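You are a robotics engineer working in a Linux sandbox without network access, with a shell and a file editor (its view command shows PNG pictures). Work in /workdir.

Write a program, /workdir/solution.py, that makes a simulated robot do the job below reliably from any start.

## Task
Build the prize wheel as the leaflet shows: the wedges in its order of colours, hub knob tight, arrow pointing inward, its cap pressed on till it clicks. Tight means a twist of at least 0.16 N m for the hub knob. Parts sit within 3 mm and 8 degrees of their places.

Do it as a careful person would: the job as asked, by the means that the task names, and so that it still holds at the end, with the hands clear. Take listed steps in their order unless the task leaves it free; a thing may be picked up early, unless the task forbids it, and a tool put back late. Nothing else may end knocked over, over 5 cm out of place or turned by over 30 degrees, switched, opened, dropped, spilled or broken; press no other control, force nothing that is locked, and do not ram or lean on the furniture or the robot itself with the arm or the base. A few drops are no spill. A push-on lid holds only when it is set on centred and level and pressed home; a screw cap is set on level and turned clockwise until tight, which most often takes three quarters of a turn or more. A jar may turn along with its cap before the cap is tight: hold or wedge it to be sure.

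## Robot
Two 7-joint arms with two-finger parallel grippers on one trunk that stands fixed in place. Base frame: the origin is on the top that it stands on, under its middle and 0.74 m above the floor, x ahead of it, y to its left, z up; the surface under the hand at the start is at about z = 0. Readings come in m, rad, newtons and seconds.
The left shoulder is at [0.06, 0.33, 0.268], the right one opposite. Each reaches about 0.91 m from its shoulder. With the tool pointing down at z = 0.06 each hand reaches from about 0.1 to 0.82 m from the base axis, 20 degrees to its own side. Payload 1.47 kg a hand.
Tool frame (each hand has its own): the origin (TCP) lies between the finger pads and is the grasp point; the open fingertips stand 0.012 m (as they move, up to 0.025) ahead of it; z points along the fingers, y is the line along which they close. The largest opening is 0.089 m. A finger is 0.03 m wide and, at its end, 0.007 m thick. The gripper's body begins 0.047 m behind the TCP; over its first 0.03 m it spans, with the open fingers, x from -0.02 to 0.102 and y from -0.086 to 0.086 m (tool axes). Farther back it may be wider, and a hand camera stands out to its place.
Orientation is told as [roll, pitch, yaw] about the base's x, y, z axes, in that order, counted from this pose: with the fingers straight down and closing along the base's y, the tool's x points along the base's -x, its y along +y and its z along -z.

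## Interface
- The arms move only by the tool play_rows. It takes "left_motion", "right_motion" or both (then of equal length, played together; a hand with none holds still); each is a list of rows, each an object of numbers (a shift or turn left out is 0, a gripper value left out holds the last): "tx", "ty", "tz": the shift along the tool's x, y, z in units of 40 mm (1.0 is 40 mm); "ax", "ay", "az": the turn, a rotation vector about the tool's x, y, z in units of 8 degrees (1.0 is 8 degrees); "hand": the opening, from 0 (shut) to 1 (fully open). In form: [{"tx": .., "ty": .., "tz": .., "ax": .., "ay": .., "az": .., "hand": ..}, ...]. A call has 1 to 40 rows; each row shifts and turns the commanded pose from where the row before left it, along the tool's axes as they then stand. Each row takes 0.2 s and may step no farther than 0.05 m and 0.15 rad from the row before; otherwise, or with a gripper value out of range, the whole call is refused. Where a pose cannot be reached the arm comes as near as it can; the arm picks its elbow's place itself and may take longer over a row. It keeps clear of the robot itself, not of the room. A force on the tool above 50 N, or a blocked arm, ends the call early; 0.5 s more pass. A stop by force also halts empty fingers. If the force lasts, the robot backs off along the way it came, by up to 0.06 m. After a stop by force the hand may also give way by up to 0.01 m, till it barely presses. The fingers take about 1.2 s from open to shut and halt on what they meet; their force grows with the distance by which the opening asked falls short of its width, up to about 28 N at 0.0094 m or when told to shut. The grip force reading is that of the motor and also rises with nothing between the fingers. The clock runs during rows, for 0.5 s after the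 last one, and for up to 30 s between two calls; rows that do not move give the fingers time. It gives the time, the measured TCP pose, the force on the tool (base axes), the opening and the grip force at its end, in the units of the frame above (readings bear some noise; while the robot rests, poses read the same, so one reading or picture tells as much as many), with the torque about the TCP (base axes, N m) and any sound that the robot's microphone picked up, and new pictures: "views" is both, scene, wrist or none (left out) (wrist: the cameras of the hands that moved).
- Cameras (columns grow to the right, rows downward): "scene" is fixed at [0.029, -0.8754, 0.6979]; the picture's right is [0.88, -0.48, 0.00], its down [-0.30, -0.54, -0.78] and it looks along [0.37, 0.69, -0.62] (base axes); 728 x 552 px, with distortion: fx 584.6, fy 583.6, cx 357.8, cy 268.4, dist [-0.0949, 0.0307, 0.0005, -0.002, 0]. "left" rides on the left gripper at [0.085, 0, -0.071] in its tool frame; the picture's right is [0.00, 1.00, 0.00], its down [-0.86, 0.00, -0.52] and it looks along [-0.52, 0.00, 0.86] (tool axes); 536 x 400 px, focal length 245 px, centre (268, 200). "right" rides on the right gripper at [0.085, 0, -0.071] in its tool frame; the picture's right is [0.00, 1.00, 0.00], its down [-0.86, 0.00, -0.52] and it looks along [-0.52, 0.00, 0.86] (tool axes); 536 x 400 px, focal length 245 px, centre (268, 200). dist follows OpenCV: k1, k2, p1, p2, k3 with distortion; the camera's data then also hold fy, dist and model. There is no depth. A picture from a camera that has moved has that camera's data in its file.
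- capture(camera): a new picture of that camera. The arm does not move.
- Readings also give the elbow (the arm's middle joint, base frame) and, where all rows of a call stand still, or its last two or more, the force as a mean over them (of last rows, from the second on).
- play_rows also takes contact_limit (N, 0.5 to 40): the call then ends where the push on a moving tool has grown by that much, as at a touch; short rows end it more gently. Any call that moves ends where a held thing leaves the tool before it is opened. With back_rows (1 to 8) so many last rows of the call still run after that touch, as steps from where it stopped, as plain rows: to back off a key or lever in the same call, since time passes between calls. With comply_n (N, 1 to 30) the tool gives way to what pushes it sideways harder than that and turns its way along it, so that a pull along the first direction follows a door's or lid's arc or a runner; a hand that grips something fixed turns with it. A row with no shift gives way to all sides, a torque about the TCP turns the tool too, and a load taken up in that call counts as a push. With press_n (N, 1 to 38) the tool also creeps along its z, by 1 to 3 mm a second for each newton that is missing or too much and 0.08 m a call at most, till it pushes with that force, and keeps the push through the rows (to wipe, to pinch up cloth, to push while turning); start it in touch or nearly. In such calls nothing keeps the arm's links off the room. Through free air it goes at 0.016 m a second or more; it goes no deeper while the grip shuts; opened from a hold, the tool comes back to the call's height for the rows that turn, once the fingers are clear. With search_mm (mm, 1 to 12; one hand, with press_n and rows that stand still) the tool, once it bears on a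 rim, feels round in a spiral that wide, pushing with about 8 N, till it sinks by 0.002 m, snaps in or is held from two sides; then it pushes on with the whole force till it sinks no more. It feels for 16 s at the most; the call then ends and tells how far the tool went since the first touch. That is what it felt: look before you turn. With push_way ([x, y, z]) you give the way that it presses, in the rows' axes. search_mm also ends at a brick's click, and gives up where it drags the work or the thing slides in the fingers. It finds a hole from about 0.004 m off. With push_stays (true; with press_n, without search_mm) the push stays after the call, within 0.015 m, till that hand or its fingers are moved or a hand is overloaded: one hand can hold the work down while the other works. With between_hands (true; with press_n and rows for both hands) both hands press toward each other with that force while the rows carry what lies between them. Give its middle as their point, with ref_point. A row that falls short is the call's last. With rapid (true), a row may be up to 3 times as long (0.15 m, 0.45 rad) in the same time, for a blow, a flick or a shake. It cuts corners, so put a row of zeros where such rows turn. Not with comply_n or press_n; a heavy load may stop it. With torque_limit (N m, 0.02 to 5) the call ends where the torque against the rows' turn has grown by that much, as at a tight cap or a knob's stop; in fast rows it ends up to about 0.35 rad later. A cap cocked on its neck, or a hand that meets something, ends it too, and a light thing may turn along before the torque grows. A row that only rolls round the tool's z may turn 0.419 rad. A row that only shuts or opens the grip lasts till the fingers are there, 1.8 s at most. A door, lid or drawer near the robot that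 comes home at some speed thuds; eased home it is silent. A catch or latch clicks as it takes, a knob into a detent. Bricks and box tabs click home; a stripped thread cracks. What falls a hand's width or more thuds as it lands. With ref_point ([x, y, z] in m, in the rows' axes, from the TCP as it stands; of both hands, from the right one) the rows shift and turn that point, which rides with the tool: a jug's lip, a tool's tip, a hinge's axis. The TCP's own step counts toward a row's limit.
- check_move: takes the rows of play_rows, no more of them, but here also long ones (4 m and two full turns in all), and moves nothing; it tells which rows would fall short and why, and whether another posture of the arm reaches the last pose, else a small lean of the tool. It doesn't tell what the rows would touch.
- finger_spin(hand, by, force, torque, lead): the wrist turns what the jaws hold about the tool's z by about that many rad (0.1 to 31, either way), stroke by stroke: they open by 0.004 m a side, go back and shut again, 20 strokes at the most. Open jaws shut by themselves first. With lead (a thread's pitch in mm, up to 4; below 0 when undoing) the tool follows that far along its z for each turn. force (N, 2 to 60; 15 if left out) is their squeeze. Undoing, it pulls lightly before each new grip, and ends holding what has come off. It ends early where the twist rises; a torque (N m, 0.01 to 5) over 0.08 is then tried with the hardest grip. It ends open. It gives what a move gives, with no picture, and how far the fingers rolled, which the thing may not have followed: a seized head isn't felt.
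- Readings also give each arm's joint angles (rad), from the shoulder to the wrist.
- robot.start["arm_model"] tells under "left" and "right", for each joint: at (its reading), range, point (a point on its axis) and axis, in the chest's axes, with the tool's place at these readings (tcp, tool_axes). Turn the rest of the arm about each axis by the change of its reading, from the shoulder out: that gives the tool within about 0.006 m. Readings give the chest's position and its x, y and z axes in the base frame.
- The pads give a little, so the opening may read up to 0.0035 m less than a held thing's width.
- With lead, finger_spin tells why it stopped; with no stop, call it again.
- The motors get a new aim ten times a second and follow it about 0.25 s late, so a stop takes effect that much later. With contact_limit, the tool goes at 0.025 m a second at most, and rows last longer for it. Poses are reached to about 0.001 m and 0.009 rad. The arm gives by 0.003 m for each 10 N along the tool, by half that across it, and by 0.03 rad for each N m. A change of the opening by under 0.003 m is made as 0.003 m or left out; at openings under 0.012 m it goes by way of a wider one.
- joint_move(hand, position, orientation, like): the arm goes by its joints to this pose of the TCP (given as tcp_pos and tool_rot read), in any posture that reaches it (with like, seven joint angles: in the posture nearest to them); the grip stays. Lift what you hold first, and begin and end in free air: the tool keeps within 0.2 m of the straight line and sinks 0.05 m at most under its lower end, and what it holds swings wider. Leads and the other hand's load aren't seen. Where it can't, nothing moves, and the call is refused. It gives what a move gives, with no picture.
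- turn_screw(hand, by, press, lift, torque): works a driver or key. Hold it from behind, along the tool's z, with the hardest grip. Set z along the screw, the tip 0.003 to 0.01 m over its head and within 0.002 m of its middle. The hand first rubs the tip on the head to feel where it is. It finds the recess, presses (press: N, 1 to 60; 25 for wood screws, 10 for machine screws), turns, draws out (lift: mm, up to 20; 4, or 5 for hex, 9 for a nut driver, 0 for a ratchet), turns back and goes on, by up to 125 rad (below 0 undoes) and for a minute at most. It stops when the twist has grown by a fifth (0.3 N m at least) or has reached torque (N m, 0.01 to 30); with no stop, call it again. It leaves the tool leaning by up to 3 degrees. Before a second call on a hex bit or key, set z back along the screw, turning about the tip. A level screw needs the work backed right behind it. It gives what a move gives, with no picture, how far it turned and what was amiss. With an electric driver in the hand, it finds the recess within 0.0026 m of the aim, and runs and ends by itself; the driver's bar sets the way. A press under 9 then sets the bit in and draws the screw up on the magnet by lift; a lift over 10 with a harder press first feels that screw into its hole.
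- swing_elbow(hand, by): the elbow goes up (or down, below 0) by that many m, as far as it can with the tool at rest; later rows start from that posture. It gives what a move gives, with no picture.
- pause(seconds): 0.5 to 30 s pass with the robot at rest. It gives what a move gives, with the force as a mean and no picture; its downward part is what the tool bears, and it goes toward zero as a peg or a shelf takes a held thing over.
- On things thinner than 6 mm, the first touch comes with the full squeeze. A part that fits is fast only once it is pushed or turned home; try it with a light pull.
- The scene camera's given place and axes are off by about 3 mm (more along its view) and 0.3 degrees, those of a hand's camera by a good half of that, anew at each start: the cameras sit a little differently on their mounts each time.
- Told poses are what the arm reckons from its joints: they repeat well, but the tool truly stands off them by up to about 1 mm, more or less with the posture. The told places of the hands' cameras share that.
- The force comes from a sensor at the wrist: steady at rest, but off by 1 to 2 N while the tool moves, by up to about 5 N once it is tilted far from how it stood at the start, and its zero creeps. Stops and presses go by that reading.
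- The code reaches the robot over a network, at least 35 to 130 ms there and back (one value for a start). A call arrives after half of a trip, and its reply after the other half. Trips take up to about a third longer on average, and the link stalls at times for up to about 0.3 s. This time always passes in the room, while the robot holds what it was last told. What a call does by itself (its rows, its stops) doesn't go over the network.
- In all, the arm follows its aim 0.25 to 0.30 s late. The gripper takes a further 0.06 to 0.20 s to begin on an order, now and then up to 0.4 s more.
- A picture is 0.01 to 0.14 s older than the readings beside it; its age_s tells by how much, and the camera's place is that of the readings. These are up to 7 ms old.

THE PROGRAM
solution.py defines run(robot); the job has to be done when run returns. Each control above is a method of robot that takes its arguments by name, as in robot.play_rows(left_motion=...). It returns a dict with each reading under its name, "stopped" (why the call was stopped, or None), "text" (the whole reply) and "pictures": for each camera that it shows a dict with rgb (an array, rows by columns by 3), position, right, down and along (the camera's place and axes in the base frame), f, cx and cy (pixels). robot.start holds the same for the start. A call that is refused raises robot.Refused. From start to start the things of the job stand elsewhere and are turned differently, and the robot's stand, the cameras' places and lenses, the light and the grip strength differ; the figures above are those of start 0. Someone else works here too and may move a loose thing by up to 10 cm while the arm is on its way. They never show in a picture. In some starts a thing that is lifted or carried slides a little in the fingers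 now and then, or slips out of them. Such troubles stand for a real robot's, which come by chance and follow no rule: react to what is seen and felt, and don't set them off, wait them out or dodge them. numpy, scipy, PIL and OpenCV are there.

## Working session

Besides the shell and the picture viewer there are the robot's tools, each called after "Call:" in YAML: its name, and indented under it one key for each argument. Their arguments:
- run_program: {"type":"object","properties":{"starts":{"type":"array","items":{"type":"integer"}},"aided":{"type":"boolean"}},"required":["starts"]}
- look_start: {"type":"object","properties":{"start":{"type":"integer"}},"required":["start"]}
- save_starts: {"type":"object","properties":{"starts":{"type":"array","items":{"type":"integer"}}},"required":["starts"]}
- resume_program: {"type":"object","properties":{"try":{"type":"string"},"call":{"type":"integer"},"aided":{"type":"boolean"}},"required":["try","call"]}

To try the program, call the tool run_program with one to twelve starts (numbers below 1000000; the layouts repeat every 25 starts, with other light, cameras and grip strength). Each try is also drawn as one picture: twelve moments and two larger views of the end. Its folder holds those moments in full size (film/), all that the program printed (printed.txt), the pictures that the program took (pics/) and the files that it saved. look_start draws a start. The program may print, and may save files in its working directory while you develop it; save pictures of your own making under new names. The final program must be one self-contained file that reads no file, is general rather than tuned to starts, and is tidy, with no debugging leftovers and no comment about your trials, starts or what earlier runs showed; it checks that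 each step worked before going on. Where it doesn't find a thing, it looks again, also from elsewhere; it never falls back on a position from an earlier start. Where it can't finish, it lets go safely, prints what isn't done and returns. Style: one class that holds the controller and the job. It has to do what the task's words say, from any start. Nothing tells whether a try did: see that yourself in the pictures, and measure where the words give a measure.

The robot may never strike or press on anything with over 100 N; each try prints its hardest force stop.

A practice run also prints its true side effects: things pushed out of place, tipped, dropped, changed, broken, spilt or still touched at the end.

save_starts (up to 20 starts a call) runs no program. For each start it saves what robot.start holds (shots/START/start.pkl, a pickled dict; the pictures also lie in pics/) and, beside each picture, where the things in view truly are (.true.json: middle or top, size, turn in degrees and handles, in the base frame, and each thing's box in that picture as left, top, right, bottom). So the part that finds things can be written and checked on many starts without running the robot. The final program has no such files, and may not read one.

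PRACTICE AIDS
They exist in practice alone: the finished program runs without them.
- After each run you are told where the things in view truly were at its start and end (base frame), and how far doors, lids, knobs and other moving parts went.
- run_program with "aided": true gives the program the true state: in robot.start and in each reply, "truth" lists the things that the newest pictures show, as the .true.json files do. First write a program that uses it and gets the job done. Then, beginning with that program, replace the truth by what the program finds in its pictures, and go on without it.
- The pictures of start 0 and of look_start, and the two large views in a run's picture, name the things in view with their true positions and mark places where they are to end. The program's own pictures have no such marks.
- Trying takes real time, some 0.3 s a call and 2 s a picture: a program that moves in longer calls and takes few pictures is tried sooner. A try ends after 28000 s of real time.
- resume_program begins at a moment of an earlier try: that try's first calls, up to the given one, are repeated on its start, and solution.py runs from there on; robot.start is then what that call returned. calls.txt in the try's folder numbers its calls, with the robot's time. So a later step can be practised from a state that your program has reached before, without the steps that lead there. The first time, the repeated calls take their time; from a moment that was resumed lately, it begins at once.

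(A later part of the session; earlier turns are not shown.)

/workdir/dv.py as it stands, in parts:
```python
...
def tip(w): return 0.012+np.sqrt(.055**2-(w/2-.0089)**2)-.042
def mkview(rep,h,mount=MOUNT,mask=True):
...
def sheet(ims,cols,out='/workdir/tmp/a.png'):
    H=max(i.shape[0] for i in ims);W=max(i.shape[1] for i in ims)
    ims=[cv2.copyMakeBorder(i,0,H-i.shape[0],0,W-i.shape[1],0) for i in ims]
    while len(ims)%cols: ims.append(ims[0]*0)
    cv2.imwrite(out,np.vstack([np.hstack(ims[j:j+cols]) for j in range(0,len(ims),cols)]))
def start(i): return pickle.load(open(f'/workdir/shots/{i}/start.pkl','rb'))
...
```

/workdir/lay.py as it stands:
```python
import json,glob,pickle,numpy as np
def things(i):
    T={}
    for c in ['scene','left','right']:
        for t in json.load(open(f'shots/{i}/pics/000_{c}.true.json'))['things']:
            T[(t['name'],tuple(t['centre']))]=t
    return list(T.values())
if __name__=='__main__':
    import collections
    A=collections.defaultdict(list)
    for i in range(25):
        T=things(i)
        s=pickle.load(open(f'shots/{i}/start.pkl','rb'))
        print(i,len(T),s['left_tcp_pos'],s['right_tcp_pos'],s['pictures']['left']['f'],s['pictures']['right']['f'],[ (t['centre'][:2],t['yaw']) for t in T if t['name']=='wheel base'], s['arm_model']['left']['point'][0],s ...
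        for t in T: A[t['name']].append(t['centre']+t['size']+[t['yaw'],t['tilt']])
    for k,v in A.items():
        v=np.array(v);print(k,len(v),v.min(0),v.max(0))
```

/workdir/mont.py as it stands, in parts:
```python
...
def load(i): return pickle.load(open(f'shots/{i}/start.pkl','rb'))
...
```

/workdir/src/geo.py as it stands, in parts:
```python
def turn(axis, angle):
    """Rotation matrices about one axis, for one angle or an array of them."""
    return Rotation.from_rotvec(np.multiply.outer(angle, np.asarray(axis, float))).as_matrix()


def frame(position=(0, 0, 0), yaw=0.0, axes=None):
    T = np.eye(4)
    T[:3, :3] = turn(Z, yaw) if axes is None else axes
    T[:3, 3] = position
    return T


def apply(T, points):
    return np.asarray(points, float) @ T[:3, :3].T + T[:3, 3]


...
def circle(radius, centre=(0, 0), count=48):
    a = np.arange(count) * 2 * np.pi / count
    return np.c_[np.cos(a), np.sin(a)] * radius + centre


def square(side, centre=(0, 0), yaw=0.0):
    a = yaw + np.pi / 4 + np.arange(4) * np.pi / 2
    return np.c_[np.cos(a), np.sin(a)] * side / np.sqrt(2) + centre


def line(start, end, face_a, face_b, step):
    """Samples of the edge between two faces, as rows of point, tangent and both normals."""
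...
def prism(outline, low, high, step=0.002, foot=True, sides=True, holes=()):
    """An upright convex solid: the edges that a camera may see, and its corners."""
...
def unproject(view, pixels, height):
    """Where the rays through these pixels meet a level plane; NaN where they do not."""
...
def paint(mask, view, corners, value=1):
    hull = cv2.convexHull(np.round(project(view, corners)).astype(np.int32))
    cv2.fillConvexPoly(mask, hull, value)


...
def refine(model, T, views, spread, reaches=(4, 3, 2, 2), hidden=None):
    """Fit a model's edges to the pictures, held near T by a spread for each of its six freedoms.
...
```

View /workdir/start0/pics/000_scene.png

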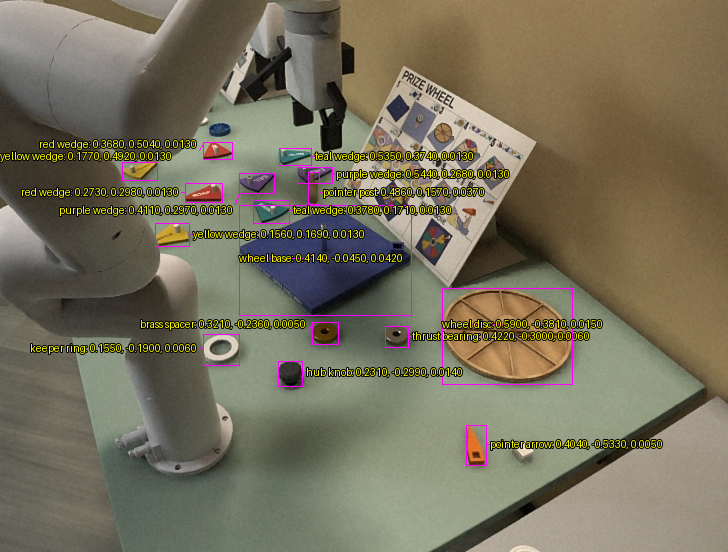

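```bash
cd /workdir && cat dims.py t.py plotlay.py && cat shots/0/pics/000_scene.true.json | head -c 3500; python3 - <<'E'
import pickle
s=pickle.load(open('shots/0/start.pkl','rb'))
print(s.keys()); print(s['arm_model']); print({k:v for k,v in s['pictures']['scene'].items() if k!='rgb'})
E
```

```text
from dv import *
L3=pickle.load(open('runs/003_start19/log.pkl','rb'));L4=pickle.load(open('runs/004_start19/log.pkl','rb'))
mt={}
for h,ids in(('right',(30,37,44,53)),('left',(71,72,81,82))):
    for i in ids: print(fingermount([L4[i]],h)[1:])
    mt[h]=fingermount([L4[i] for i in ids],h)[0]
V4=lambda h,*ids:[mkview(L4[i],h,mt[h]) for i in ids]
V3=lambda *ids:[mkview(L3[i],'right',mt['right']) for i in ids]
ims=[];rad=np.radians
def do(build,d,p,yaw,V,nshow=2,**k):
    M,T=dimfit(build,d,frame([*p,0],rad(yaw)),V,**k);ims.extend(overlay(v,M,T,None,None) for v in V[:nshow])
do(lambda s,h:[prism(square(s),0,h,.0013)],dict(s=20,h=16.5),(.417,-.443),134,V4('right',30,31,33,34))
def arrow(w,back,sh,tipx,tw,h,hole): return [prism(np.array([[-back,-w/2],[sh,-w/2],[tipx,-tw/2],[tipx,tw/2],[sh,w/2],[-back,w/2]])+[-.02,0],0,h,.0017,holes=[square(hole,(-.02,0))])]
do(arrow,dict(w=20,back=10,sh=10,tipx=50,tw=3,h=10,hole=9),(.573,-.332),-22+180,V4('right',37,38,40,41))
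wash=lambda r,ri,h:[prism(circle(r),0,h,holes=[circle(ri,count=24)])]
do(wash,dict(r=21,ri=7,h=10),(.28,-.442),0,V4('right',44,45),free=(1,1,1,0,0,0))
do(wash,dict(r=19,ri=7,h=12),(.178,-.388),0,V4('right',48,49),free=(1,1,1,0,0,0))
do(wash,dict(r=29,ri=17.5,h=11),(.149,-.242),0,V4('right',57,58),free=(1,1,1,0,0,0))
do(lambda rs,r,z0,z1,rt,h:[prism(circle(rs),0,z0),prism(circle(r),z0,z1),prism(circle(rt),z1,h,foot=False,sides=False)],dict(rs=11,r=17.7,z0=12,z1=24,rt=15,h=27),(.192,-.156),0,V4('right',53,54),free=(1,1,1,0,0,0))
do(lambda s,z,t,h:[prism(square(s),0,z,.0017),prism(square(t),z,h,.0013,foot=False)],dict(s=16,z=53,t=8.1,h=73),(.382,.291),0,V4('left',78,71,72,74,75))
def wedge(xa,R,off,r0,h,px,pr,top):
    c=np.array([-.0605,0]);a=np.pi/8;e=a-np.arcsin(off/R);y0=r0*np.tan(a)-off/np.cos(a);t=np.linspace(-e,e,13)
    return [prism(np.vstack([[r0,-y0],np.c_[np.cos(t),np.sin(t)]*R,[r0,y0]])+c,0,h,.0023),prism(circle(pr,c+[px,0],24),h,top,foot=False)]
do(lambda **k:wedge(0,R=.101,**k),dict(off=2.2,r0=20,h=8,px=83,pr=6,top=26),(.341,.436),-85,V4('left',81,82,84,85),iters=(8,6,4,3,2,2,2))
def disc(R,Ri,zr,hub,top,hole,rib,zrib):
    E=[]
    for a in np.arange(8)*np.pi/4+np.pi/8*0:
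        Q=turn(Z,a)
        for s in(1,-1): E.append(line(Q@[.022,s*rib/2,zrib],Q@[.097,s*rib/2,zrib],Q@[0,s,0],Z,.006))
    return [prism(circle(R,count=96),0,zr,.01,holes=[circle(Ri,count=96)]),(np.vstack(E),[]),prism(circle(hub),.01,top,foot=False,holes=[circle(hole,count=24)])]
do(disc,dict(R=108,Ri=102,zr=14,hub=17,top=30,hole=6.5,rib=3,zrib=12),(.394,-.25),-80,V3(15,14,13))
def base(s,h,sx,sy,so,si,sz,ar,az,sr,top):
    return [prism(square(s),0,h,.0071),prism(square(so,(sx,sy),np.pi/4),h,sz,.0017,foot=False,holes=[square(si,(sx,sy),np.pi/4)]),prism(circle(ar,count=24),h+.01,az,foot=False),prism(circle(sr,count=24),az,top,foot=False)]
do(base,dict(s=240,h=16,sx=101,sy=101,so=26,si=17,sz=36,ar=6,az=73,sr=4,top=83),(.385,.033),-90,V3(13,7,10,11,12,6)+V4('right',63,64,66,67),iters=(8,6,4,3,2,2,2))
sheet(ims,5)
from dv import *
L3=pickle.load(open('runs/003_start19/log.pkl','rb'));L4=pickle.load(open('runs/004_start19/log.pkl','rb'))
mt=fingermount([L4[i] for i in (30,37,44,53)],'right')[0]
V3=lambda *ids:[mkview(L3[i],'right',mt) for i in ids]
ims=[];rad=np.radians
def disc(R,Ri,zr,hub,top,rib,zrib):
    E=[]
    for a in np.arange(8)*np.pi/4+np.pi/8:
        Q=turn(Z,a)
        for s in(1,-1): E.append(line(Q@[.022,s*rib/2,zrib],Q@[.097,s*rib/2,zrib],Q@[0,s,0],Z,.006))
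    return [prism(circle(R,count=96),0,zr,.01,holes=[circle(Ri,count=96)]),(np.vstack(E),[]),prism(circle(hub),.01,top,foot=False)]
V=V3(15,14)
M,T=dimfit(disc,dict(R=108,Ri=102.6,zr=12,hub=17,top=30,rib=3,zrib=12),frame([.394,-.251,0],rad(-80)),V,iters=(3,2,2,1.5,1.5))
ims.append(overlay(V[0],M,T,380,2.5))
def leaf(w,v1,z1,z0):
    c=[[0,-w/2,z0],[0,w/2,z0],[v1,w/2,z1],[v1,-w/2,z1]]
    return [(np.vstack([line(c[i],c[(i+1)%4],Z,-Z,.0093) for i in range(4)]),[])]
V=V3(2,3,4,5,6,7,8)
M,T=dimfit(leaf,dict(w=420,v1=135,z1=265,z0=1),frame([.5365,.03,0],0),V,free=(1,1,0,0,0,1),iters=(10,8,6,4,3,2,2))
E=M[0][0];print(E[:,0].max(),E[:,2].max())
v1,z1=E[:,0].max(),E[:,2].max()
U,S=np.meshgrid(np.arange(.23,-.23,-.0005),np.arange(1.07,-.07,-1/594))
P=apply(T,np.stack([S*v1,U,S*z1],-1))
im=sample(V[2]['rgb'],project(V[2],P))[:,:,::-1].copy();im=cv2.convertScaleAbs(im,alpha=1.4)
for u in np.arange(-.2,.21,.05):cv2.putText(im,'%.2f'%u,(int((.23-u)/.0005)-15,670),0,.4,(0,0,255));cv2.circle(im,(int((.23-u)/.0005),650),2,(0,0,255),-1)
for s in np.arange(0,1.01,.1):cv2.putText(im,'%.1f'%s,(0,int((1.07-s)*594)+4),0,.4,(0,0,255));cv2.circle(im,(30,int((1.07-s)*594)),2,(0,0,255),-1)
ims.append(im);sheet(ims,2)
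from lay import *
import cv2
col={'wheel base':(140,40,20),'thrust bearing':(128,128,128),'wheel disc':(80,140,200),'teal wedge':(140,140,0),'yellow wedge':(0,200,230),'purple wedge':(180,40,130),'red wedge':(0,0,220),'keeper ring':(200,200,200),'brass spacer':(0,140,170),'pointer post':(30,70,120),'pointer arrow':(0,110,255),'hub knob':(0,0,0),'pointer cap':(255,0,255),'leaflet':(100,200,100)}
ims=[]
S=210
for i in range(25):
    im=np.full((250,420,3),255,np.uint8)
    P=lambda x,y:(int(210-y*S),int(215-x*S))
    for s in (1,-1):
        cv2.circle(im,P(.06,.33*s),int(.065*S),(0,0,0),1); cv2.circle(im,P(.06,.33*s),int(.7*S),(200,200,200),1)
    for t in things(i):
        x,y,_=t['centre'];a=np.radians(t['yaw']);sx,sy,_=t['size']
        if t['name'] in('wheel base','leaflet','pointer arrow') or 'wedge' in t['name']:
            pts=[(-1,-1),(1,-1),(1,1),(-1,1)] if not 'wedge' in t['name'] else [(-1,-.2),(1,-1),(1,1),(-1,.2)]
            cv2.fillPoly(im,[np.array([P(x+u*sx/2*np.cos(a)-v*sy/2*np.sin(a),y+u*sx/2*np.sin(a)+v*sy/2*np.cos(a)) for u,v in pts])],col[t['name']])
            if t['name']=='wheel base': cv2.circle(im,P(x+.1*np.cos(a)-.1*np.sin(a),y+.1*np.sin(a)+.1*np.cos(a)),3,(255,255,255),-1)
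        else: cv2.circle(im,P(x,y),max(2,int(sx/2*S)),col[t['name']],-1)
    cv2.putText(im,str(i),(5,25),0,.8,(0,0,255),2); cv2.rectangle(im,(0,0),(419,249),(0,0,0),1)
    ims.append(im)
cv2.imwrite('tmp/lay.png',np.vstack([np.hstack(ims[j:j+5]) for j in range(0,25,5)]))
{"time_s": 0.0, "things": [{"name": "wheel base", "centre": [0.414, -0.045, 0.042], "size": [0.24, 0.24, 0.083], "yaw": -78.0, "tilt": 0, "foot_top_z": [0.0, 0.083], "box": [239, 205, 411, 315]}, {"name": "thrust bearing", "centre": [0.422, -0.3, 0.006], "size": [0.038, 0.038, 0.012], "yaw": 61.0, "tilt": 0, "foot_top_z": [0.0, 0.012], "box": [385, 326, 408, 347]}, {"name": "wheel disc", "centre": [0.59, -0.381, 0.015], "size": [0.216, 0.216, 0.03], "yaw": 79.0, "tilt": 0, "foot_top_z": [0.0, 0.03], "box": [442, 288, 572, 384]}, {"name": "teal wedge", "centre": [0.378, 0.171, 0.013], "size": [0.081, 0.073, 0.026], "yaw": -76.0, "tilt": 0, "foot_top_z": [0.0, 0.026], "box": [253, 200, 289, 223]}, {"name": "yellow wedge", "centre": [0.177, 0.492, 0.013], "size": [0.081, 0.073, 0.026], "yaw": -154.0, "tilt": 0, "foot_top_z": [0.0, 0.026], "box": [122, 162, 157, 180]}, {"name": "purple wedge", "centre": [0.544, 0.268, 0.013], "size": [0.081, 0.073, 0.026], "yaw": 179.0, "tilt": 0, "foot_top_z": [0.0, 0.026], "box": [297, 167, 332, 183]}, {"name": "red wedge", "centre": [0.273, 0.298, 0.013], "size": [0.081, 0.073, 0.026], "yaw": -6.0, "tilt": 0, "foot_top_z": [0.0, 0.026], "box": [185, 183, 222, 202]}, {"name": "teal wedge", "centre": [0.535, 0.374, 0.013], "size": [0.081, 0.073, 0.026], "yaw": 165.0, "tilt": 0, "foot_top_z": [0.0, 0.026], "box": [279, 148, 311, 165]}, {"name": "yellow wedge", "centre": [0.156, 0.169, 0.013], "size": [0.081, 0.073, 0.026], "yaw": 11.0, "tilt": 0, "foot_top_z": [0.0, 0.026],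 "box": [155, 223, 189, 246]}, {"name": "purple wedge", "centre": [0.411, 0.297, 0.013], "size": [0.081, 0.073, 0.026], "yaw": -162.0, "tilt": 0, "foot_top_z": [0.0, 0.026], "box": [239, 173, 274, 193]}, {"name": "red wedge", "centre": [0.368, 0.504, 0.013], "size": [0.081, 0.073, 0.026], "yaw": -98.0, "tilt": 0, "foot_top_z": [0.0, 0.026], "box": [203, 142, 232, 159]}, {"name": "keeper ring", "centre": [0.155, -0.19, 0.006], "size": [0.058, 0.058, 0.011], "yaw": 153.0, "tilt": 0, "foot_top_z": [0.0, 0.011], "box": [203, 334, 239, 365]}, {"name": "brass spacer", "centre": [0.321, -0.236, 0.005], "size": [0.042, 0.042, 0.01], "yaw": 4.0, "tilt": 0, "foot_top_z": [0.0, 0.01], "box": [312, 322, 338, 344]}, {"name": "pointer post", "centre": [0.486, 0.157, 0.037], "size": [0.016, 0.016, 0.073], "yaw": -58.0, "tilt": 0, "foot_top_z": [0.0, 0.073], "box": [308, 172, 319, 204]}, {"name": "pointer arrow", "centre": [0.404, -0.533, 0.005], "size": [0.06, 0.02, 0.01], "yaw": -116.0, "tilt": 0, "foot_top_z": [0.0, 0.01], "box": [466, 425, 486, 465]}, {"name": "hub knob", "centre": [0.231, -0.299, 0.014], "size": [0.036, 0.036, 0.027], "yaw": 12.0, "tilt": 0, "foot_top_z": [0.0, 0.027], "box": [278, 361, 302, 386]}]}dict_keys(['stopped', 'text', 't', 'left_tcp_pos', 'left_tool_rot', 'left_force', 'left_torque', 'left_gripper_width', 'left_grasp_force', 'left_joint angles', 'left_elbow', 'right_tcp_pos', 'right_tool_rot', 'right_force', 'right_torque', 'right_gripper_width', 'right_grasp_force', 'right_joint angles', 'right_elbow', 'chest position', 'chest axes', 'pictures', 'arm_model'])
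{'left': {'at': [0.67981, -0.30491, -0.26285, 2.15112, -0.08186, 1.28596, -2.69008], 'range': [[-3.05433, 3.05433], [-2.02458, 2.05949], [-3.05433, 3.05433], [-0.05236, 3.15905], [-3.05433, 3.05433], [-1.65806, 3.10669], [-3.05433, 3.05433]], 'point': [[0.06, 0.33, 0.0], [0.06, 0.33, 0.0], [-0.0084, 0.3853, 0.2795], [0.0378, 0.3655, 0.2947], [0.3558, 0.2183, 0.2728], [0.3558, 0.2183, 0.2728], [0.4243, 0.1851, 0.1758]], 'axis': [[0.0, 0.0, -1.0], [0.6286, 0.7777, 0.0], [0.2334, -0.1887, -0.9539], [0.4143, 0.9068, -0.078], [-0.8636, 0.4188, 0.2806], [0.4364, 0.8997, 0.0005], [-0.0006, -0.0002, 1.0]], 'slides': [False, False, False, False, False, False, False], 'tcp': [0.4244, 0.1852, 0.026], 'tool_axes': [[-1.0, 0.0001, -0.0006], [0.0001, 1.0, 0.0002], [0.0006, 0.0002, -1.0]]}, 'right': {'at': [1.08804, -0.43476, -0.4208, 2.15251, -0.17558, 1.39312, -2.40698], 'range': [[-3.05433, 3.05433], [-2.02458, 2.05949], [-3.05433, 3.05433], [-0.05236, 3.15905], [-3.05433, 3.05433], [-1.65806, 3.10669], [-3.05433, 3.05433]], 'point': [[0.06, -0.33, 0.0], [0.06, -0.33, 0.0], [0.0027, -0.4393, 0.2658], [0.0419, -0.4108, 0.286], [0.3113, -0.186, 0.3004], [0.3113, -0.186, 0.3004], [0.3677, -0.1351, 0.2034]], 'axis': [[0.0, 0.0, 1.0], [-0.8857, 0.4642, 0.0], [-0.1955, -0.373, 0.907], [-0.6364, 0.7519, 0.1721], [0.7309, 0.6592, -0.1771], [-0.6697, 0.7426, 0.0001], [-0.0004, -0.0002, -1.0]], 'slides': [False, False, False, False, False, False, False], 'tcp': [0.3677, -0.1352, 0.0536], 'tool_axes': [[-1.0, 0.0008, 0.0004], [0.0008, 1.0, -0.0002], [-0.0004, -0.0002, -1.0]]}}
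{'position': array([ 0.029 , -0.8754,  0.6979]), 'right': array([ 0.8787, -0.4774,  0.    ]), 'down': array([-0.2958, -0.5444, -0.7849]), 'along': array([ 0.3747,  0.6897, -0.6196]), 'f': 584.6, 'cx': 357.8, 'cy': 268.4, 'fy': 583.6, 'dist': array([-0.0949,  0.0307,  0.0005, -0.002 ,  0.    ]), 'model': 'radial', 'age_s': 0.05}
```

```bash
cd /workdir && python3 - <<'E'
from lay import *
import cv2,pickle
np.set_printoptions(precision=2,suppress=True,linewidth=200)
ims=[]
for i in (1,4,9,14,18,21):
    s=pickle.load(open(f'shots/{i}/start.pkl','rb'));ims.append(cv2.resize(s['pictures']['scene']['rgb'][:,:,::-1],(600,455)))
cv2.imwrite('tmp/a.png',np.vstack([np.hstack(ims[:3]),np.hstack(ims[3:])]))
for i in range(25):
    T=things(i);print(i,sorted(set(t['name'] for t in T)-{'wheel base','thrust bearing','wheel disc','teal wedge','yellow wedge','purple wedge','red wedge','keeper ring','brass spacer','pointer post','pointer arrow','hub knob','pointer cap'}),len(T),[(t['centre'],t['yaw']) for t in T if t['name']=='leaflet'])
E
```

```text
0 [] 16 []
1 [] 16 []
2 [] 16 []
3 [] 16 []
4 [] 16 []
5 [] 16 []
6 [] 16 []
7 [] 16 []
8 [] 16 []
9 ['leaflet'] 16 [([0.683, 0.18, 0.133], -90.0)]
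10 [] 16 []
11 [] 16 []
12 ['leaflet'] 16 [([0.683, -0.255, 0.133], -90.0)]
13 [] 16 []
14 [] 16 []
15 [] 16 []
16 [] 16 []
17 [] 16 []
18 [] 16 []
19 ['leaflet'] 15 [([0.633, 0.03, 0.133], -90.0)]
20 [] 16 []
21 [] 16 []
22 [] 16 []
23 [] 16 []
24 [] 16 []
```

View /workdir/tmp/a.png

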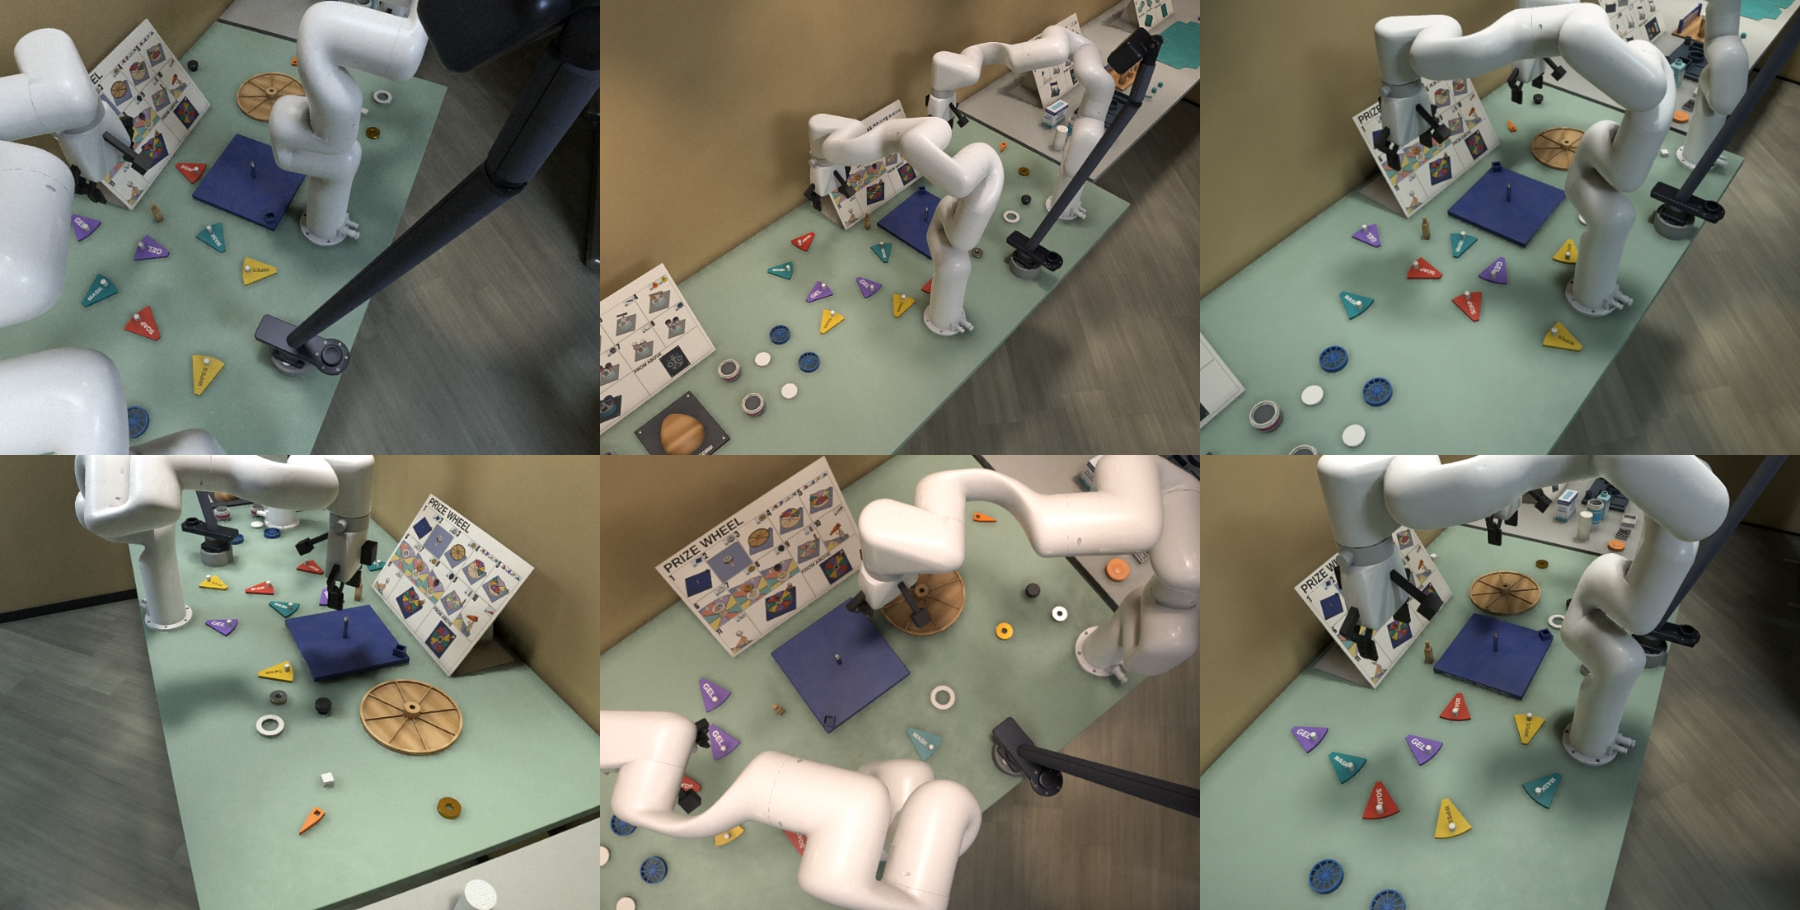

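```bash
cd /workdir && python3 t.py && cat vis0.py
```

```text
[  394.37  -250.96    -0.59     0.       0.   -1400.05] {'R': 107.58, 'Ri': 102.63, 'zr': 12.44, 'hub': 16.96, 'top': 29.67, 'rib': 2.45, 'zrib': 11.3} sup 0.89 rms 0.18
[537.96  28.73   0.     0.     0.    -3.5 ] {'w': 421.27, 'v1': 150.24, 'z1': 264.77, 'z0': 3.81} sup 1.0 rms 0.23
0.1502405964791774 0.2647706101314638
import numpy as np,cv2,pickle
def project(c,P):
    d=np.asarray(P,float)-c['position'];z=d@c['along'];zz=np.where(z>1e-3,z,np.nan)
    x=d@c['right']/zz;y=d@c['down']/zz
    if 'dist' in c:
        k1,k2,p1,p2,k3=c['dist'];r=x*x+y*y;g=1+r*(k1+r*(k2+r*k3))
        x,y=x*g+2*p1*x*y+p2*(r+2*x*x),y*g+p1*(r+2*y*y)+2*p2*x*y
        x=np.where(r<1.5,x,np.nan)
    return np.stack([c['f']*x+c['cx'],c.get('fy',c['f'])*y+c['cy']],-1)
def top(c,x0,x1,y0,y1,res,z=0):
    X,Y=np.meshgrid(np.arange(x1,x0,-res),np.arange(y1,y0,-res),indexing='ij')
    uv=np.nan_to_num(project(c,np.stack([X,Y,X*0+z],-1)),nan=-99).astype(np.float32)
    return cv2.remap(c['rgb'],uv[...,0],uv[...,1],cv2.INTER_LINEAR)
```

View /workdir/tmp/a.png

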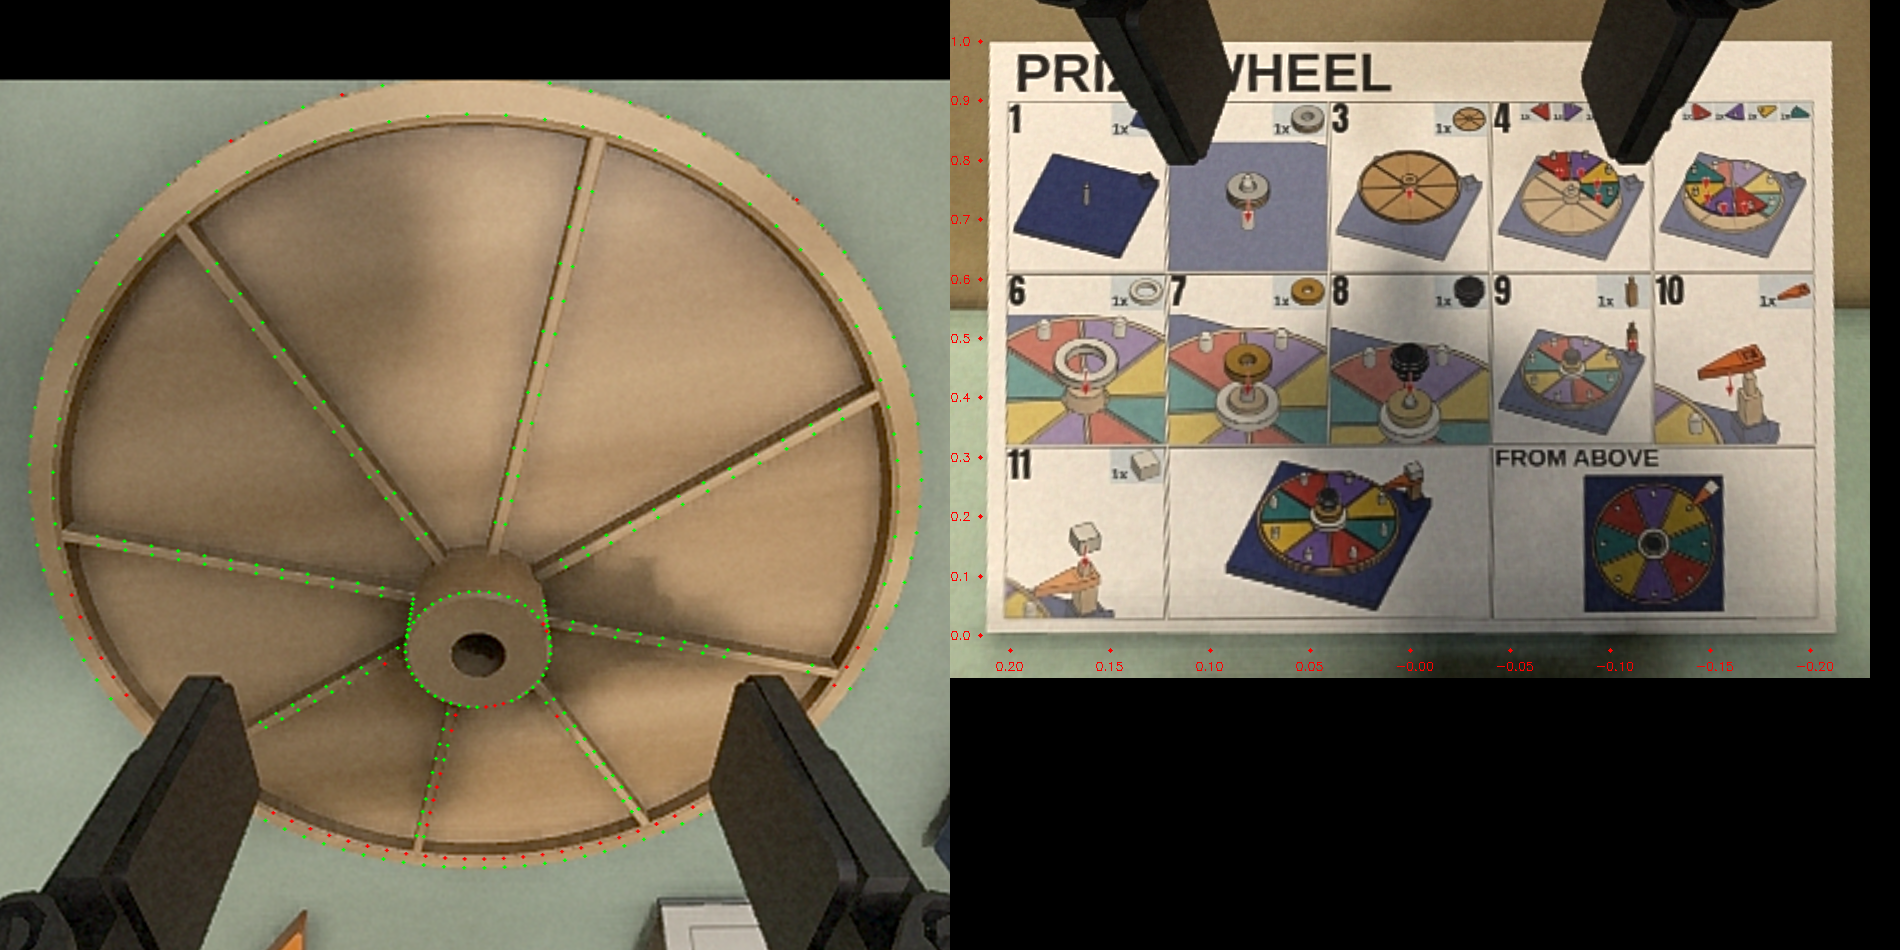

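```bash
mkdir -p /workdir/src && cd /workdir && cat > src/head.py <<'E'
"""Builds the prize wheel with two arms, guided by the cameras on the hands."""
import cv2
import numpy as np
from numpy.linalg import inv, norm
from scipy.spatial.transform import Rotation

X, Y, Z = np.eye(3)
HANDS = ("left", "right")
DOWN = np.diag([-1.0, 1.0, -1.0])
FAINT_EDGE = 2.0
TABLE_TINT = np.array([-0.12, -0.08])

# Colours as ranges of hue (degrees), saturation and log brightness against the table.
COLOURS = {
    "blue": ((86, 140), (0.15, 9), (-9, 9)),
    "purple": ((40, 88), (0.2, 9), (-9, 9)),
    "red": ((-32, 20), (0.3, 9), (-9, 9)),
    "orange": ((-68, -33), (0.62, 9), (-9, 9)),
    "wood": ((-80, -30), (0.13, 0.75), (-9, 9)),
    "yellow": ((-100, -66), (0.3, 9), (-9, 9)),
    "teal": ((150, 205), (0.3, 9), (-9, 9)),
    "white": ((0, 360), (0, 0.085), (-0.5, 9)),
    "steel": ((-120, 140), (0, 0.5), (-9, 9)),
    "black": ((0, 360), (0, 0.3), (-9, -0.65)),
}


E
cat > src/parts.py <<'E'
def washer(outer, inner, height):
    return [prism(circle(outer), 0, height, holes=[circle(inner, count=24)])]


def base_model():
    socket = prism(square(0.025, SOCKET[:2, 3], np.pi / 4), BASE_TOP, SOCKET_TOP, 0.0017, foot=False,
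                   holes=[square(0.0168, SOCKET[:2, 3], np.pi / 4)])
    return [prism(square(0.24), 0, BASE_TOP, 0.007), socket,
            prism(circle(0.006, count=24), 0.03, 0.0715, foot=False),
            prism(circle(0.004, count=24), 0.0715, STUD_TOP, foot=False)]


def disc_model():
    ribs = [line(spoke @ [0.022, side * 0.00125, 0.0113], spoke @ [0.097, side * 0.00125, 0.0113],
                 spoke @ Y * side, Z, 0.006)
            for spoke in turn(Z, (np.arange(8) + 0.5) * np.pi / 4) for side in (1, -1)]
    return [prism(circle(0.1078, count=96), 0, 0.012, 0.01, holes=[circle(0.1026, count=96)]),
            (np.vstack(ribs), np.zeros((0, 3))),
            prism(circle(0.017), 0.01, 0.03, foot=False, holes=[circle(0.0062, count=24)])]


def wedge_model():
    """A wedge, with its origin under the peg and its x pointing away from the wheel's middle."""
    arc = np.linspace(-1, 1, 13) * (np.pi / 8 - np.arcsin(0.0021 / 0.101))
    outline = np.vstack([[0.0204, -0.0062], np.c_[np.cos(arc), np.sin(arc)] * 0.101, [0.0204, 0.0062]])
    return [prism(outline - [PEG_RADIUS, 0], 0, 0.007, 0.0023),
            prism(circle(0.006, count=24), 0.007, 0.026, foot=False)]


def arrow_model():
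    """The arrow, with its origin under the hole and its x toward the tip."""
    half = np.array([[-0.01, -0.01], [0.0095, -0.01], [0.05, -0.001]])
    return [prism(np.vstack([half, half[::-1] * [1, -1]]), 0, 0.01, 0.0017, holes=[square(0.009)])]


def leaflet_points(spots):
    """Points on the leaning leaflet, from metres to the left of its middle and shares of its height."""
    left, share = np.moveaxis(np.asarray(spots, float), -1, 0)
    return np.stack([0.15 * share, left, 0.003 + 0.262 * share], -1)


def leaflet_model():
    corners = leaflet_points([(0.21, 0), (-0.21, 0), (-0.21, 1), (0.21, 1)])
    edges = [line(a, b, Z, -Z, 0.009) for a, b in zip(corners, np.roll(corners, -1, axis=0))]
    return [(np.vstack(edges), np.vstack([corners, corners * [1.3, 1, 0]]))]


BASE_TOP, SOCKET_TOP, STUD_TOP, PEG_RADIUS = 0.018, 0.04, 0.083, 0.0878
SOCKET = frame([0.1, 0.1, 0], -0.75 * np.pi)
WEDGES = ("red", "purple", "yellow", "teal")

# For each kind of part: its model, its colour, and the turn after which it looks the same.
SHAPES = {
    "base": (base_model(), "blue", np.pi / 2),
    "bearing": (washer(0.019, 0.007, 0.012), "steel", 0),
    "disc": (disc_model(), "wood", np.pi / 4),
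    **{colour: (wedge_model(), colour, 2 * np.pi) for colour in WEDGES},
    "ring": (washer(0.029, 0.018, 0.011), "white", 0),
    "spacer": (washer(0.021, 0.0065, 0.01), "yellow", 0),
    "knob": ([prism(circle(0.011), 0, 0.012), prism(circle(0.0177), 0.012, 0.024),
              prism(circle(0.015), 0.024, 0.027, foot=False, sides=False)], "black", 0),
    "post": ([prism(square(0.016), 0, 0.052, 0.0017), prism(square(0.008), 0.052, 0.073, 0.0013, foot=False)],
             "wood", np.pi / 2),
    "arrow": (arrow_model(), "orange", 2 * np.pi),
    "cap": ([prism(square(0.02), 0, 0.0165, 0.0013)], "white", np.pi / 2),
}
LEAFLET = leaflet_model()


E
cat > src/see.py <<'E'
def tints(rgb):
    """Log red and log blue against green, and log brightness."""
    logs = np.log(cv2.GaussianBlur(rgb.astype(np.float32), (0, 0), 0.8) + 6)
    return np.dstack([logs[..., 0] - logs[..., 1], logs[..., 2] - logs[..., 1], logs.mean(2)])


def table_tint(rgb):
    """The green table's tint in a picture, which tells the camera's colour cast."""
    values = tints(rgb)[::4, ::4].reshape(-1, 3)
    values, tint = values[values[:, 2] > 3.8], np.array([-0.11, -0.13])
    for width in (0.16, 0.12, 0.08, 0.06, 0.05, 0.04):
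        weight = np.exp(-np.sum((values[:, :2] - tint) ** 2, 1) / (2 * width ** 2))
        tint = weight @ values[:, :2] / weight.sum()
    return tint


def colour_mask(view, colour):
    (first, last), strength, light = COLOURS[colour]
    return (((view["hue"] - first) % 360 <= last - first) & (view["hidden"] == 0)
            & (strength[0] <= view["saturation"]) & (view["saturation"] < strength[1])
            & (light[0] < view["light"]) & (view["light"] < light[1])).astype(np.uint8)


def silhouette(model, T, view):
    mask = np.zeros_like(view["hidden"])
    for _, corners in model:
        if len(corners):
            paint(mask, view, apply(T, corners))
    return mask & (1 - view["hidden"])


def middle(mask):
    moments = cv2.moments(mask, True)
    return np.array([moments["m10"], moments["m01"]]) / max(moments["m00"], 1)


def blobs(view, colour):
    """The filled outlines of the patches of one colour, as masks."""
    mask = cv2.morphologyEx(colour_mask(view, colour), cv2.MORPH_OPEN, np.ones((2, 2), np.uint8))
    for outline in cv2.findContours(mask, cv2.RETR_CCOMP, cv2.CHAIN_APPROX_SIMPLE)[0]:
        if cv2.contourArea(outline, True) < -25:
            yield cv2.fillPoly(np.zeros_like(mask), [outline], 1)


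def overlap(a, b):
    return cv2.countNonZero(a & b) / max(cv2.countNonZero(a | b), 1)


def cover(kind, blob, view, level):
    """The pose of a part lying at this level whose silhouette covers a patch best, and how well."""
    model, _, period = SHAPES[kind]
    corners = np.vstack([corners for _, corners in model])
    height = level + model[0][1][:, 2].max() / 2
    aim = unproject(view, middle(blob), height)[0]
    best = (0.0, None)
    if np.isnan(aim).any():
        return best
    for yaw in np.linspace(0, period, int(period / 0.2) + 1, endpoint=False):
        T = frame([*aim[:2], level], yaw) @ frame([*-corners[:, :2].mean(0), 0])
        for _ in range(4 if kind in ("base", "disc") else 2):
            shape = silhouette(model, T, view)
            if not 0.25 < cv2.countNonZero(shape) / cv2.countNonZero(blob) < 4:
                break
            T = frame(np.nan_to_num(aim - unproject(view, middle(shape), height)[0])) @ T
        else:
            best = max(best, (overlap(silhouette(model, T, view), blob), T), key=lambda item: item[0])
        if best[1] is None and yaw > 0.3:
            break
    return best


E
cat > t.py <<'E'
from dv import *
from lay import things
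import time
exec(open('src/parts.py').read());exec(open('src/see.py').read())
def full(rep,h):
    v=mkview(rep,h);t=tints(v['rgb']);tt=table_tint(v['rgb']);c=t[...,:2]-tt+TABLE_TINT
    v['hue']=np.degrees(np.arctan2(c[...,1],c[...,0]));v['saturation']=norm(c,axis=2)
    v['light']=t[...,2]-np.median(t[...,2][norm(c-TABLE_TINT,axis=2)<.05]);v['tt']=tt
    return v
if __name__=='__main__':
  for i in range(25):
    s=start(i);tr=[t for t in things(i) if t['name']=='wheel base'];out=[]
    for h in('scene','left','right'):
        v=full(s,h);t0=time.time()
        c=[cover('base',b,v,0) for b in blobs(v,'blue')];sc,T=max(c+[(0,None)],key=lambda x:x[0])
        if T is None: out.append('none');continue
        T2,sup=refine(SHAPES['base'][0][:1],T,[v],[.02,.02,1e-4,1e-4,1e-4,.2],(10,6,4,3,2))
        out.append(f"{v['tt']} {sc:.2f} {sup:.2f} {(T2[:2,3]-tr[0]['centre'][:2])*1e3 if tr else T2[:2,3]} {time.time()-t0:.1f}s")
    print(i,*out,sep=' | ')
E
python3 t.py
```

```text
0 | [-0.05 -0.16] 0.94 0.82 [-6.11  5.94] 0.1s | [-0.06 -0.17] 0.97 0.74 [-0.24 -0.52] 0.1s | [-0.01 -0.19] 0.98 0.77 [-0.35  0.25] 0.1s
1 | [-0.04 -0.03] 0.80 0.82 [ 9.65 -2.23] 0.1s | [-0.09 -0.11] 0.96 0.99 [-0.57 -0.76] 0.1s | [-0.1  -0.12] 0.94 0.66 [ 3.72 -3.56] 0.1s
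2 | [-0.01 -0.04] 0.60 0.31 [ 1.08 30.25] 0.1s | [-0.1  -0.16] 0.92 0.97 [-1.03  0.28] 0.0s | [-0.08 -0.12] 0.92 0.92 [ 0.92 -0.07] 0.0s
3 | [-0.   -0.13] 0.93 0.87 [ 2.44 -1.61] 0.1s | [-0.06 -0.19] 0.98 0.97 [-0.17  0.61] 0.0s | [-0.09 -0.17] 0.98 0.78 [-0.26  3.19] 0.0s
4 | [ 0.04 -0.13] 0.53 0.59 [ 51.13 -15.18] 0.1s | [-0.08 -0.15] 0.90 0.77 [-2.3  -2.29] 0.0s | [-0.11 -0.14] 0.97 0.80 [-0.89  1.53] 0.0s
5 | [-0.06 -0.14] 0.90 0.69 [-4.89  8.12] 0.1s | [-0.1  -0.14] 0.92 0.93 [-0.28  1.49] 0.0s | [-0.13 -0.14] 0.91 0.96 [-0.75  1.31] 0.0s
6 | [-0.08 -0.15] 0.98 0.89 [-0.48  1.36] 0.1s | none | [-0.11 -0.13] 0.99 0.93 [ 2.01 -1.12] 0.0s
7 | [-0.12 -0.07] 0.89 0.71 [-3.78 -8.08] 0.2s | [-0.09 -0.09] 0.94 0.98 [ 0.35 -0.66] 0.1s | [-0.09 -0.08] 0.93 0.89 [1.5 0.3] 0.1s
8 | [-0.08 -0.1 ] 0.94 0.88 [-1.38 -7.5 ] 0.2s | [-0.05 -0.16] 0.98 0.89 [-0.64 -1.65] 0.1s | [-0.1  -0.14] 0.97 0.98 [-0.51  1.29] 0.0s
9 | [-0.13 -0.11] 0.93 0.77 [ -2.44 -12.85] 0.1s | [-0.14 -0.1 ] 0.96 0.87 [ 1.73 -1.36] 0.1s | [-0.21 -0.08] 0.96 0.73 [ 0.1  -0.22] 0.1s
10 | [-0.11 -0.16] 0.90 0.69 [8.99 9.55] 0.1s | [-0.13 -0.14] 0.96 0.98 [-1.98 -1.66] 0.1s | [-0.09 -0.19] 0.92 0.80 [-0.03 -0.71] 0.1s
11 | [ 0.   -0.05] 0.90 0.93 [ 6.19 -7.33] 0.1s | [-0.14 -0.07] 0.91 0.99 [2.78 3.63] 0.1s | [-0.1 -0.1] 0.91 0.72 [-2.68  4.67] 0.1s
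12 | [ 0.01 -0.13] 0.84 0.61 [-5.15 -5.76] 0.1s | [-0.11 -0.14] 0.96 0.84 [ 4.03 -2.09] 0.1s | [-0.12 -0.15] 0.95 0.84 [1.04 0.58] 0.1s
13 | [-0.14 -0.09] 0.97 0.73 [-1.29 -0.67] 0.1s | [-0.09 -0.13] 0.98 0.97 [ 4.6  -0.34] 0.1s | [-0.11 -0.14] 0.92 0.84 [-0.08  0.4 ] 0.0s
14 | [-0.09 -0.11] 0.93 0.60 [-0.52 13.34] 0.1s | [-0.1  -0.13] 0.96 0.96 [2.13 0.58] 0.1s | [-0.08 -0.12] 0.98 0.95 [-1.02 -0.14] 0.1s
15 | [-0.05 -0.14] 0.96 0.97 [4.36 4.88] 0.1s | [-0.09 -0.16] 0.96 0.78 [ 1.18 -1.56] 0.1s | [-0.05 -0.19] 0.96 1.00 [ 0.77 -1.45] 0.1s
16 | [-0.05 -0.17] 0.80 0.54 [-9.06 -1.61] 0.1s | [-0.06 -0.18] 0.98 0.80 [2.72 1.54] 0.1s | [-0.09 -0.17] 0.97 0.98 [2.88 2.8 ] 0.1s
17 | [ 0.   -0.03] 0.94 0.89 [-9.14  3.69] 0.1s | [-0.1  -0.11] 0.97 0.91 [0.72 3.85] 0.1s | [-0.15 -0.07] 0.97 0.98 [-2.88  4.8 ] 0.1s
18 | [ 0.07 -0.1 ] 0.94 0.76 [-10.18  -1.33] 0.1s | [-0.05 -0.16] 0.99 0.94 [ 0.8  -1.34] 0.1s | [-0.05 -0.14] 0.98 0.95 [-0.2   0.98] 0.0s
19 | [-0.09 -0.15] 0.90 0.77 [3.12 8.42] 0.1s | [-0.1  -0.15] 0.96 0.57 [1.09 5.67] 0.1s | [-0.06 -0.18] 0.98 0.84 [ 1.02 -3.17] 0.1s
20 | [-0.02 -0.12] 0.96 0.99 [ 6.35 -3.55] 0.1s | [-0.1  -0.13] 0.98 0.90 [-0.38 -5.78] 0.1s | [-0.1  -0.14] 0.91 0.72 [ 1.93 -2.07] 0.1s
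21 | [-0.12 -0.12] 0.93 0.59 [-8.89  2.23] 0.2s | [-0.03 -0.15] 0.99 0.75 [ 2.31 -0.9 ] 0.1s | [-0.12 -0.11] 0.97 1.00 [-2.12 -2.44] 0.1s
22 | [ 0.02 -0.14] 0.95 0.87 [ 3.14 -3.22] 0.1s | [-0.06 -0.17] 0.97 0.85 [-0.47  1.97] 0.1s | [-0.13 -0.14] 0.97 0.76 [1.9  1.48] 0.1s
23 | [-0.06 -0.18] 0.94 0.52 [16.17  3.67] 0.1s | [-0.07 -0.1 ] 0.97 0.91 [ 1.87 -1.35] 0.1s | [-0.12 -0.16] 0.97 0.75 [-1.94  2.5 ] 0.1s
24 | [-0.12 -0.17] 0.93 0.59 [ 6.4  15.59] 0.1s | [-0.1  -0.18] 0.97 0.68 [2.27 3.23] 0.1s | [-0.09 -0.17] 0.96 0.74 [4.56 0.76] 0.1s
```

```bash
cd /workdir && cat > t2.py <<'E'
from t import *
pal={'steel':(128,128,128),'wood':(80,140,200),'blue':(200,40,20),'purple':(180,40,130),'red':(0,0,220),'yellow':(0,200,230),'orange':(0,110,255),'teal':(140,140,0),'white':(255,255,255),'black':(30,30,30)}
def lab(v):
    im=np.zeros_like(v['rgb']);im[:]=(60,110,60)
    for c,p in pal.items(): im[colour_mask(v,c)>0]=p
    return im
if __name__=='__main__':
  ims=[]
  for i,h in ((0,'right'),(14,'left'),(14,'right'),(21,'right'),(1,'right'),(6,'left')):
    v=full(start(i),h);ims+=[v['rgb'][::-1,::-1,::-1][70:],lab(v)[::-1,::-1][70:]]
  sheet(ims,4)
E
python3 t2.py
```

```text
(no output)
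```

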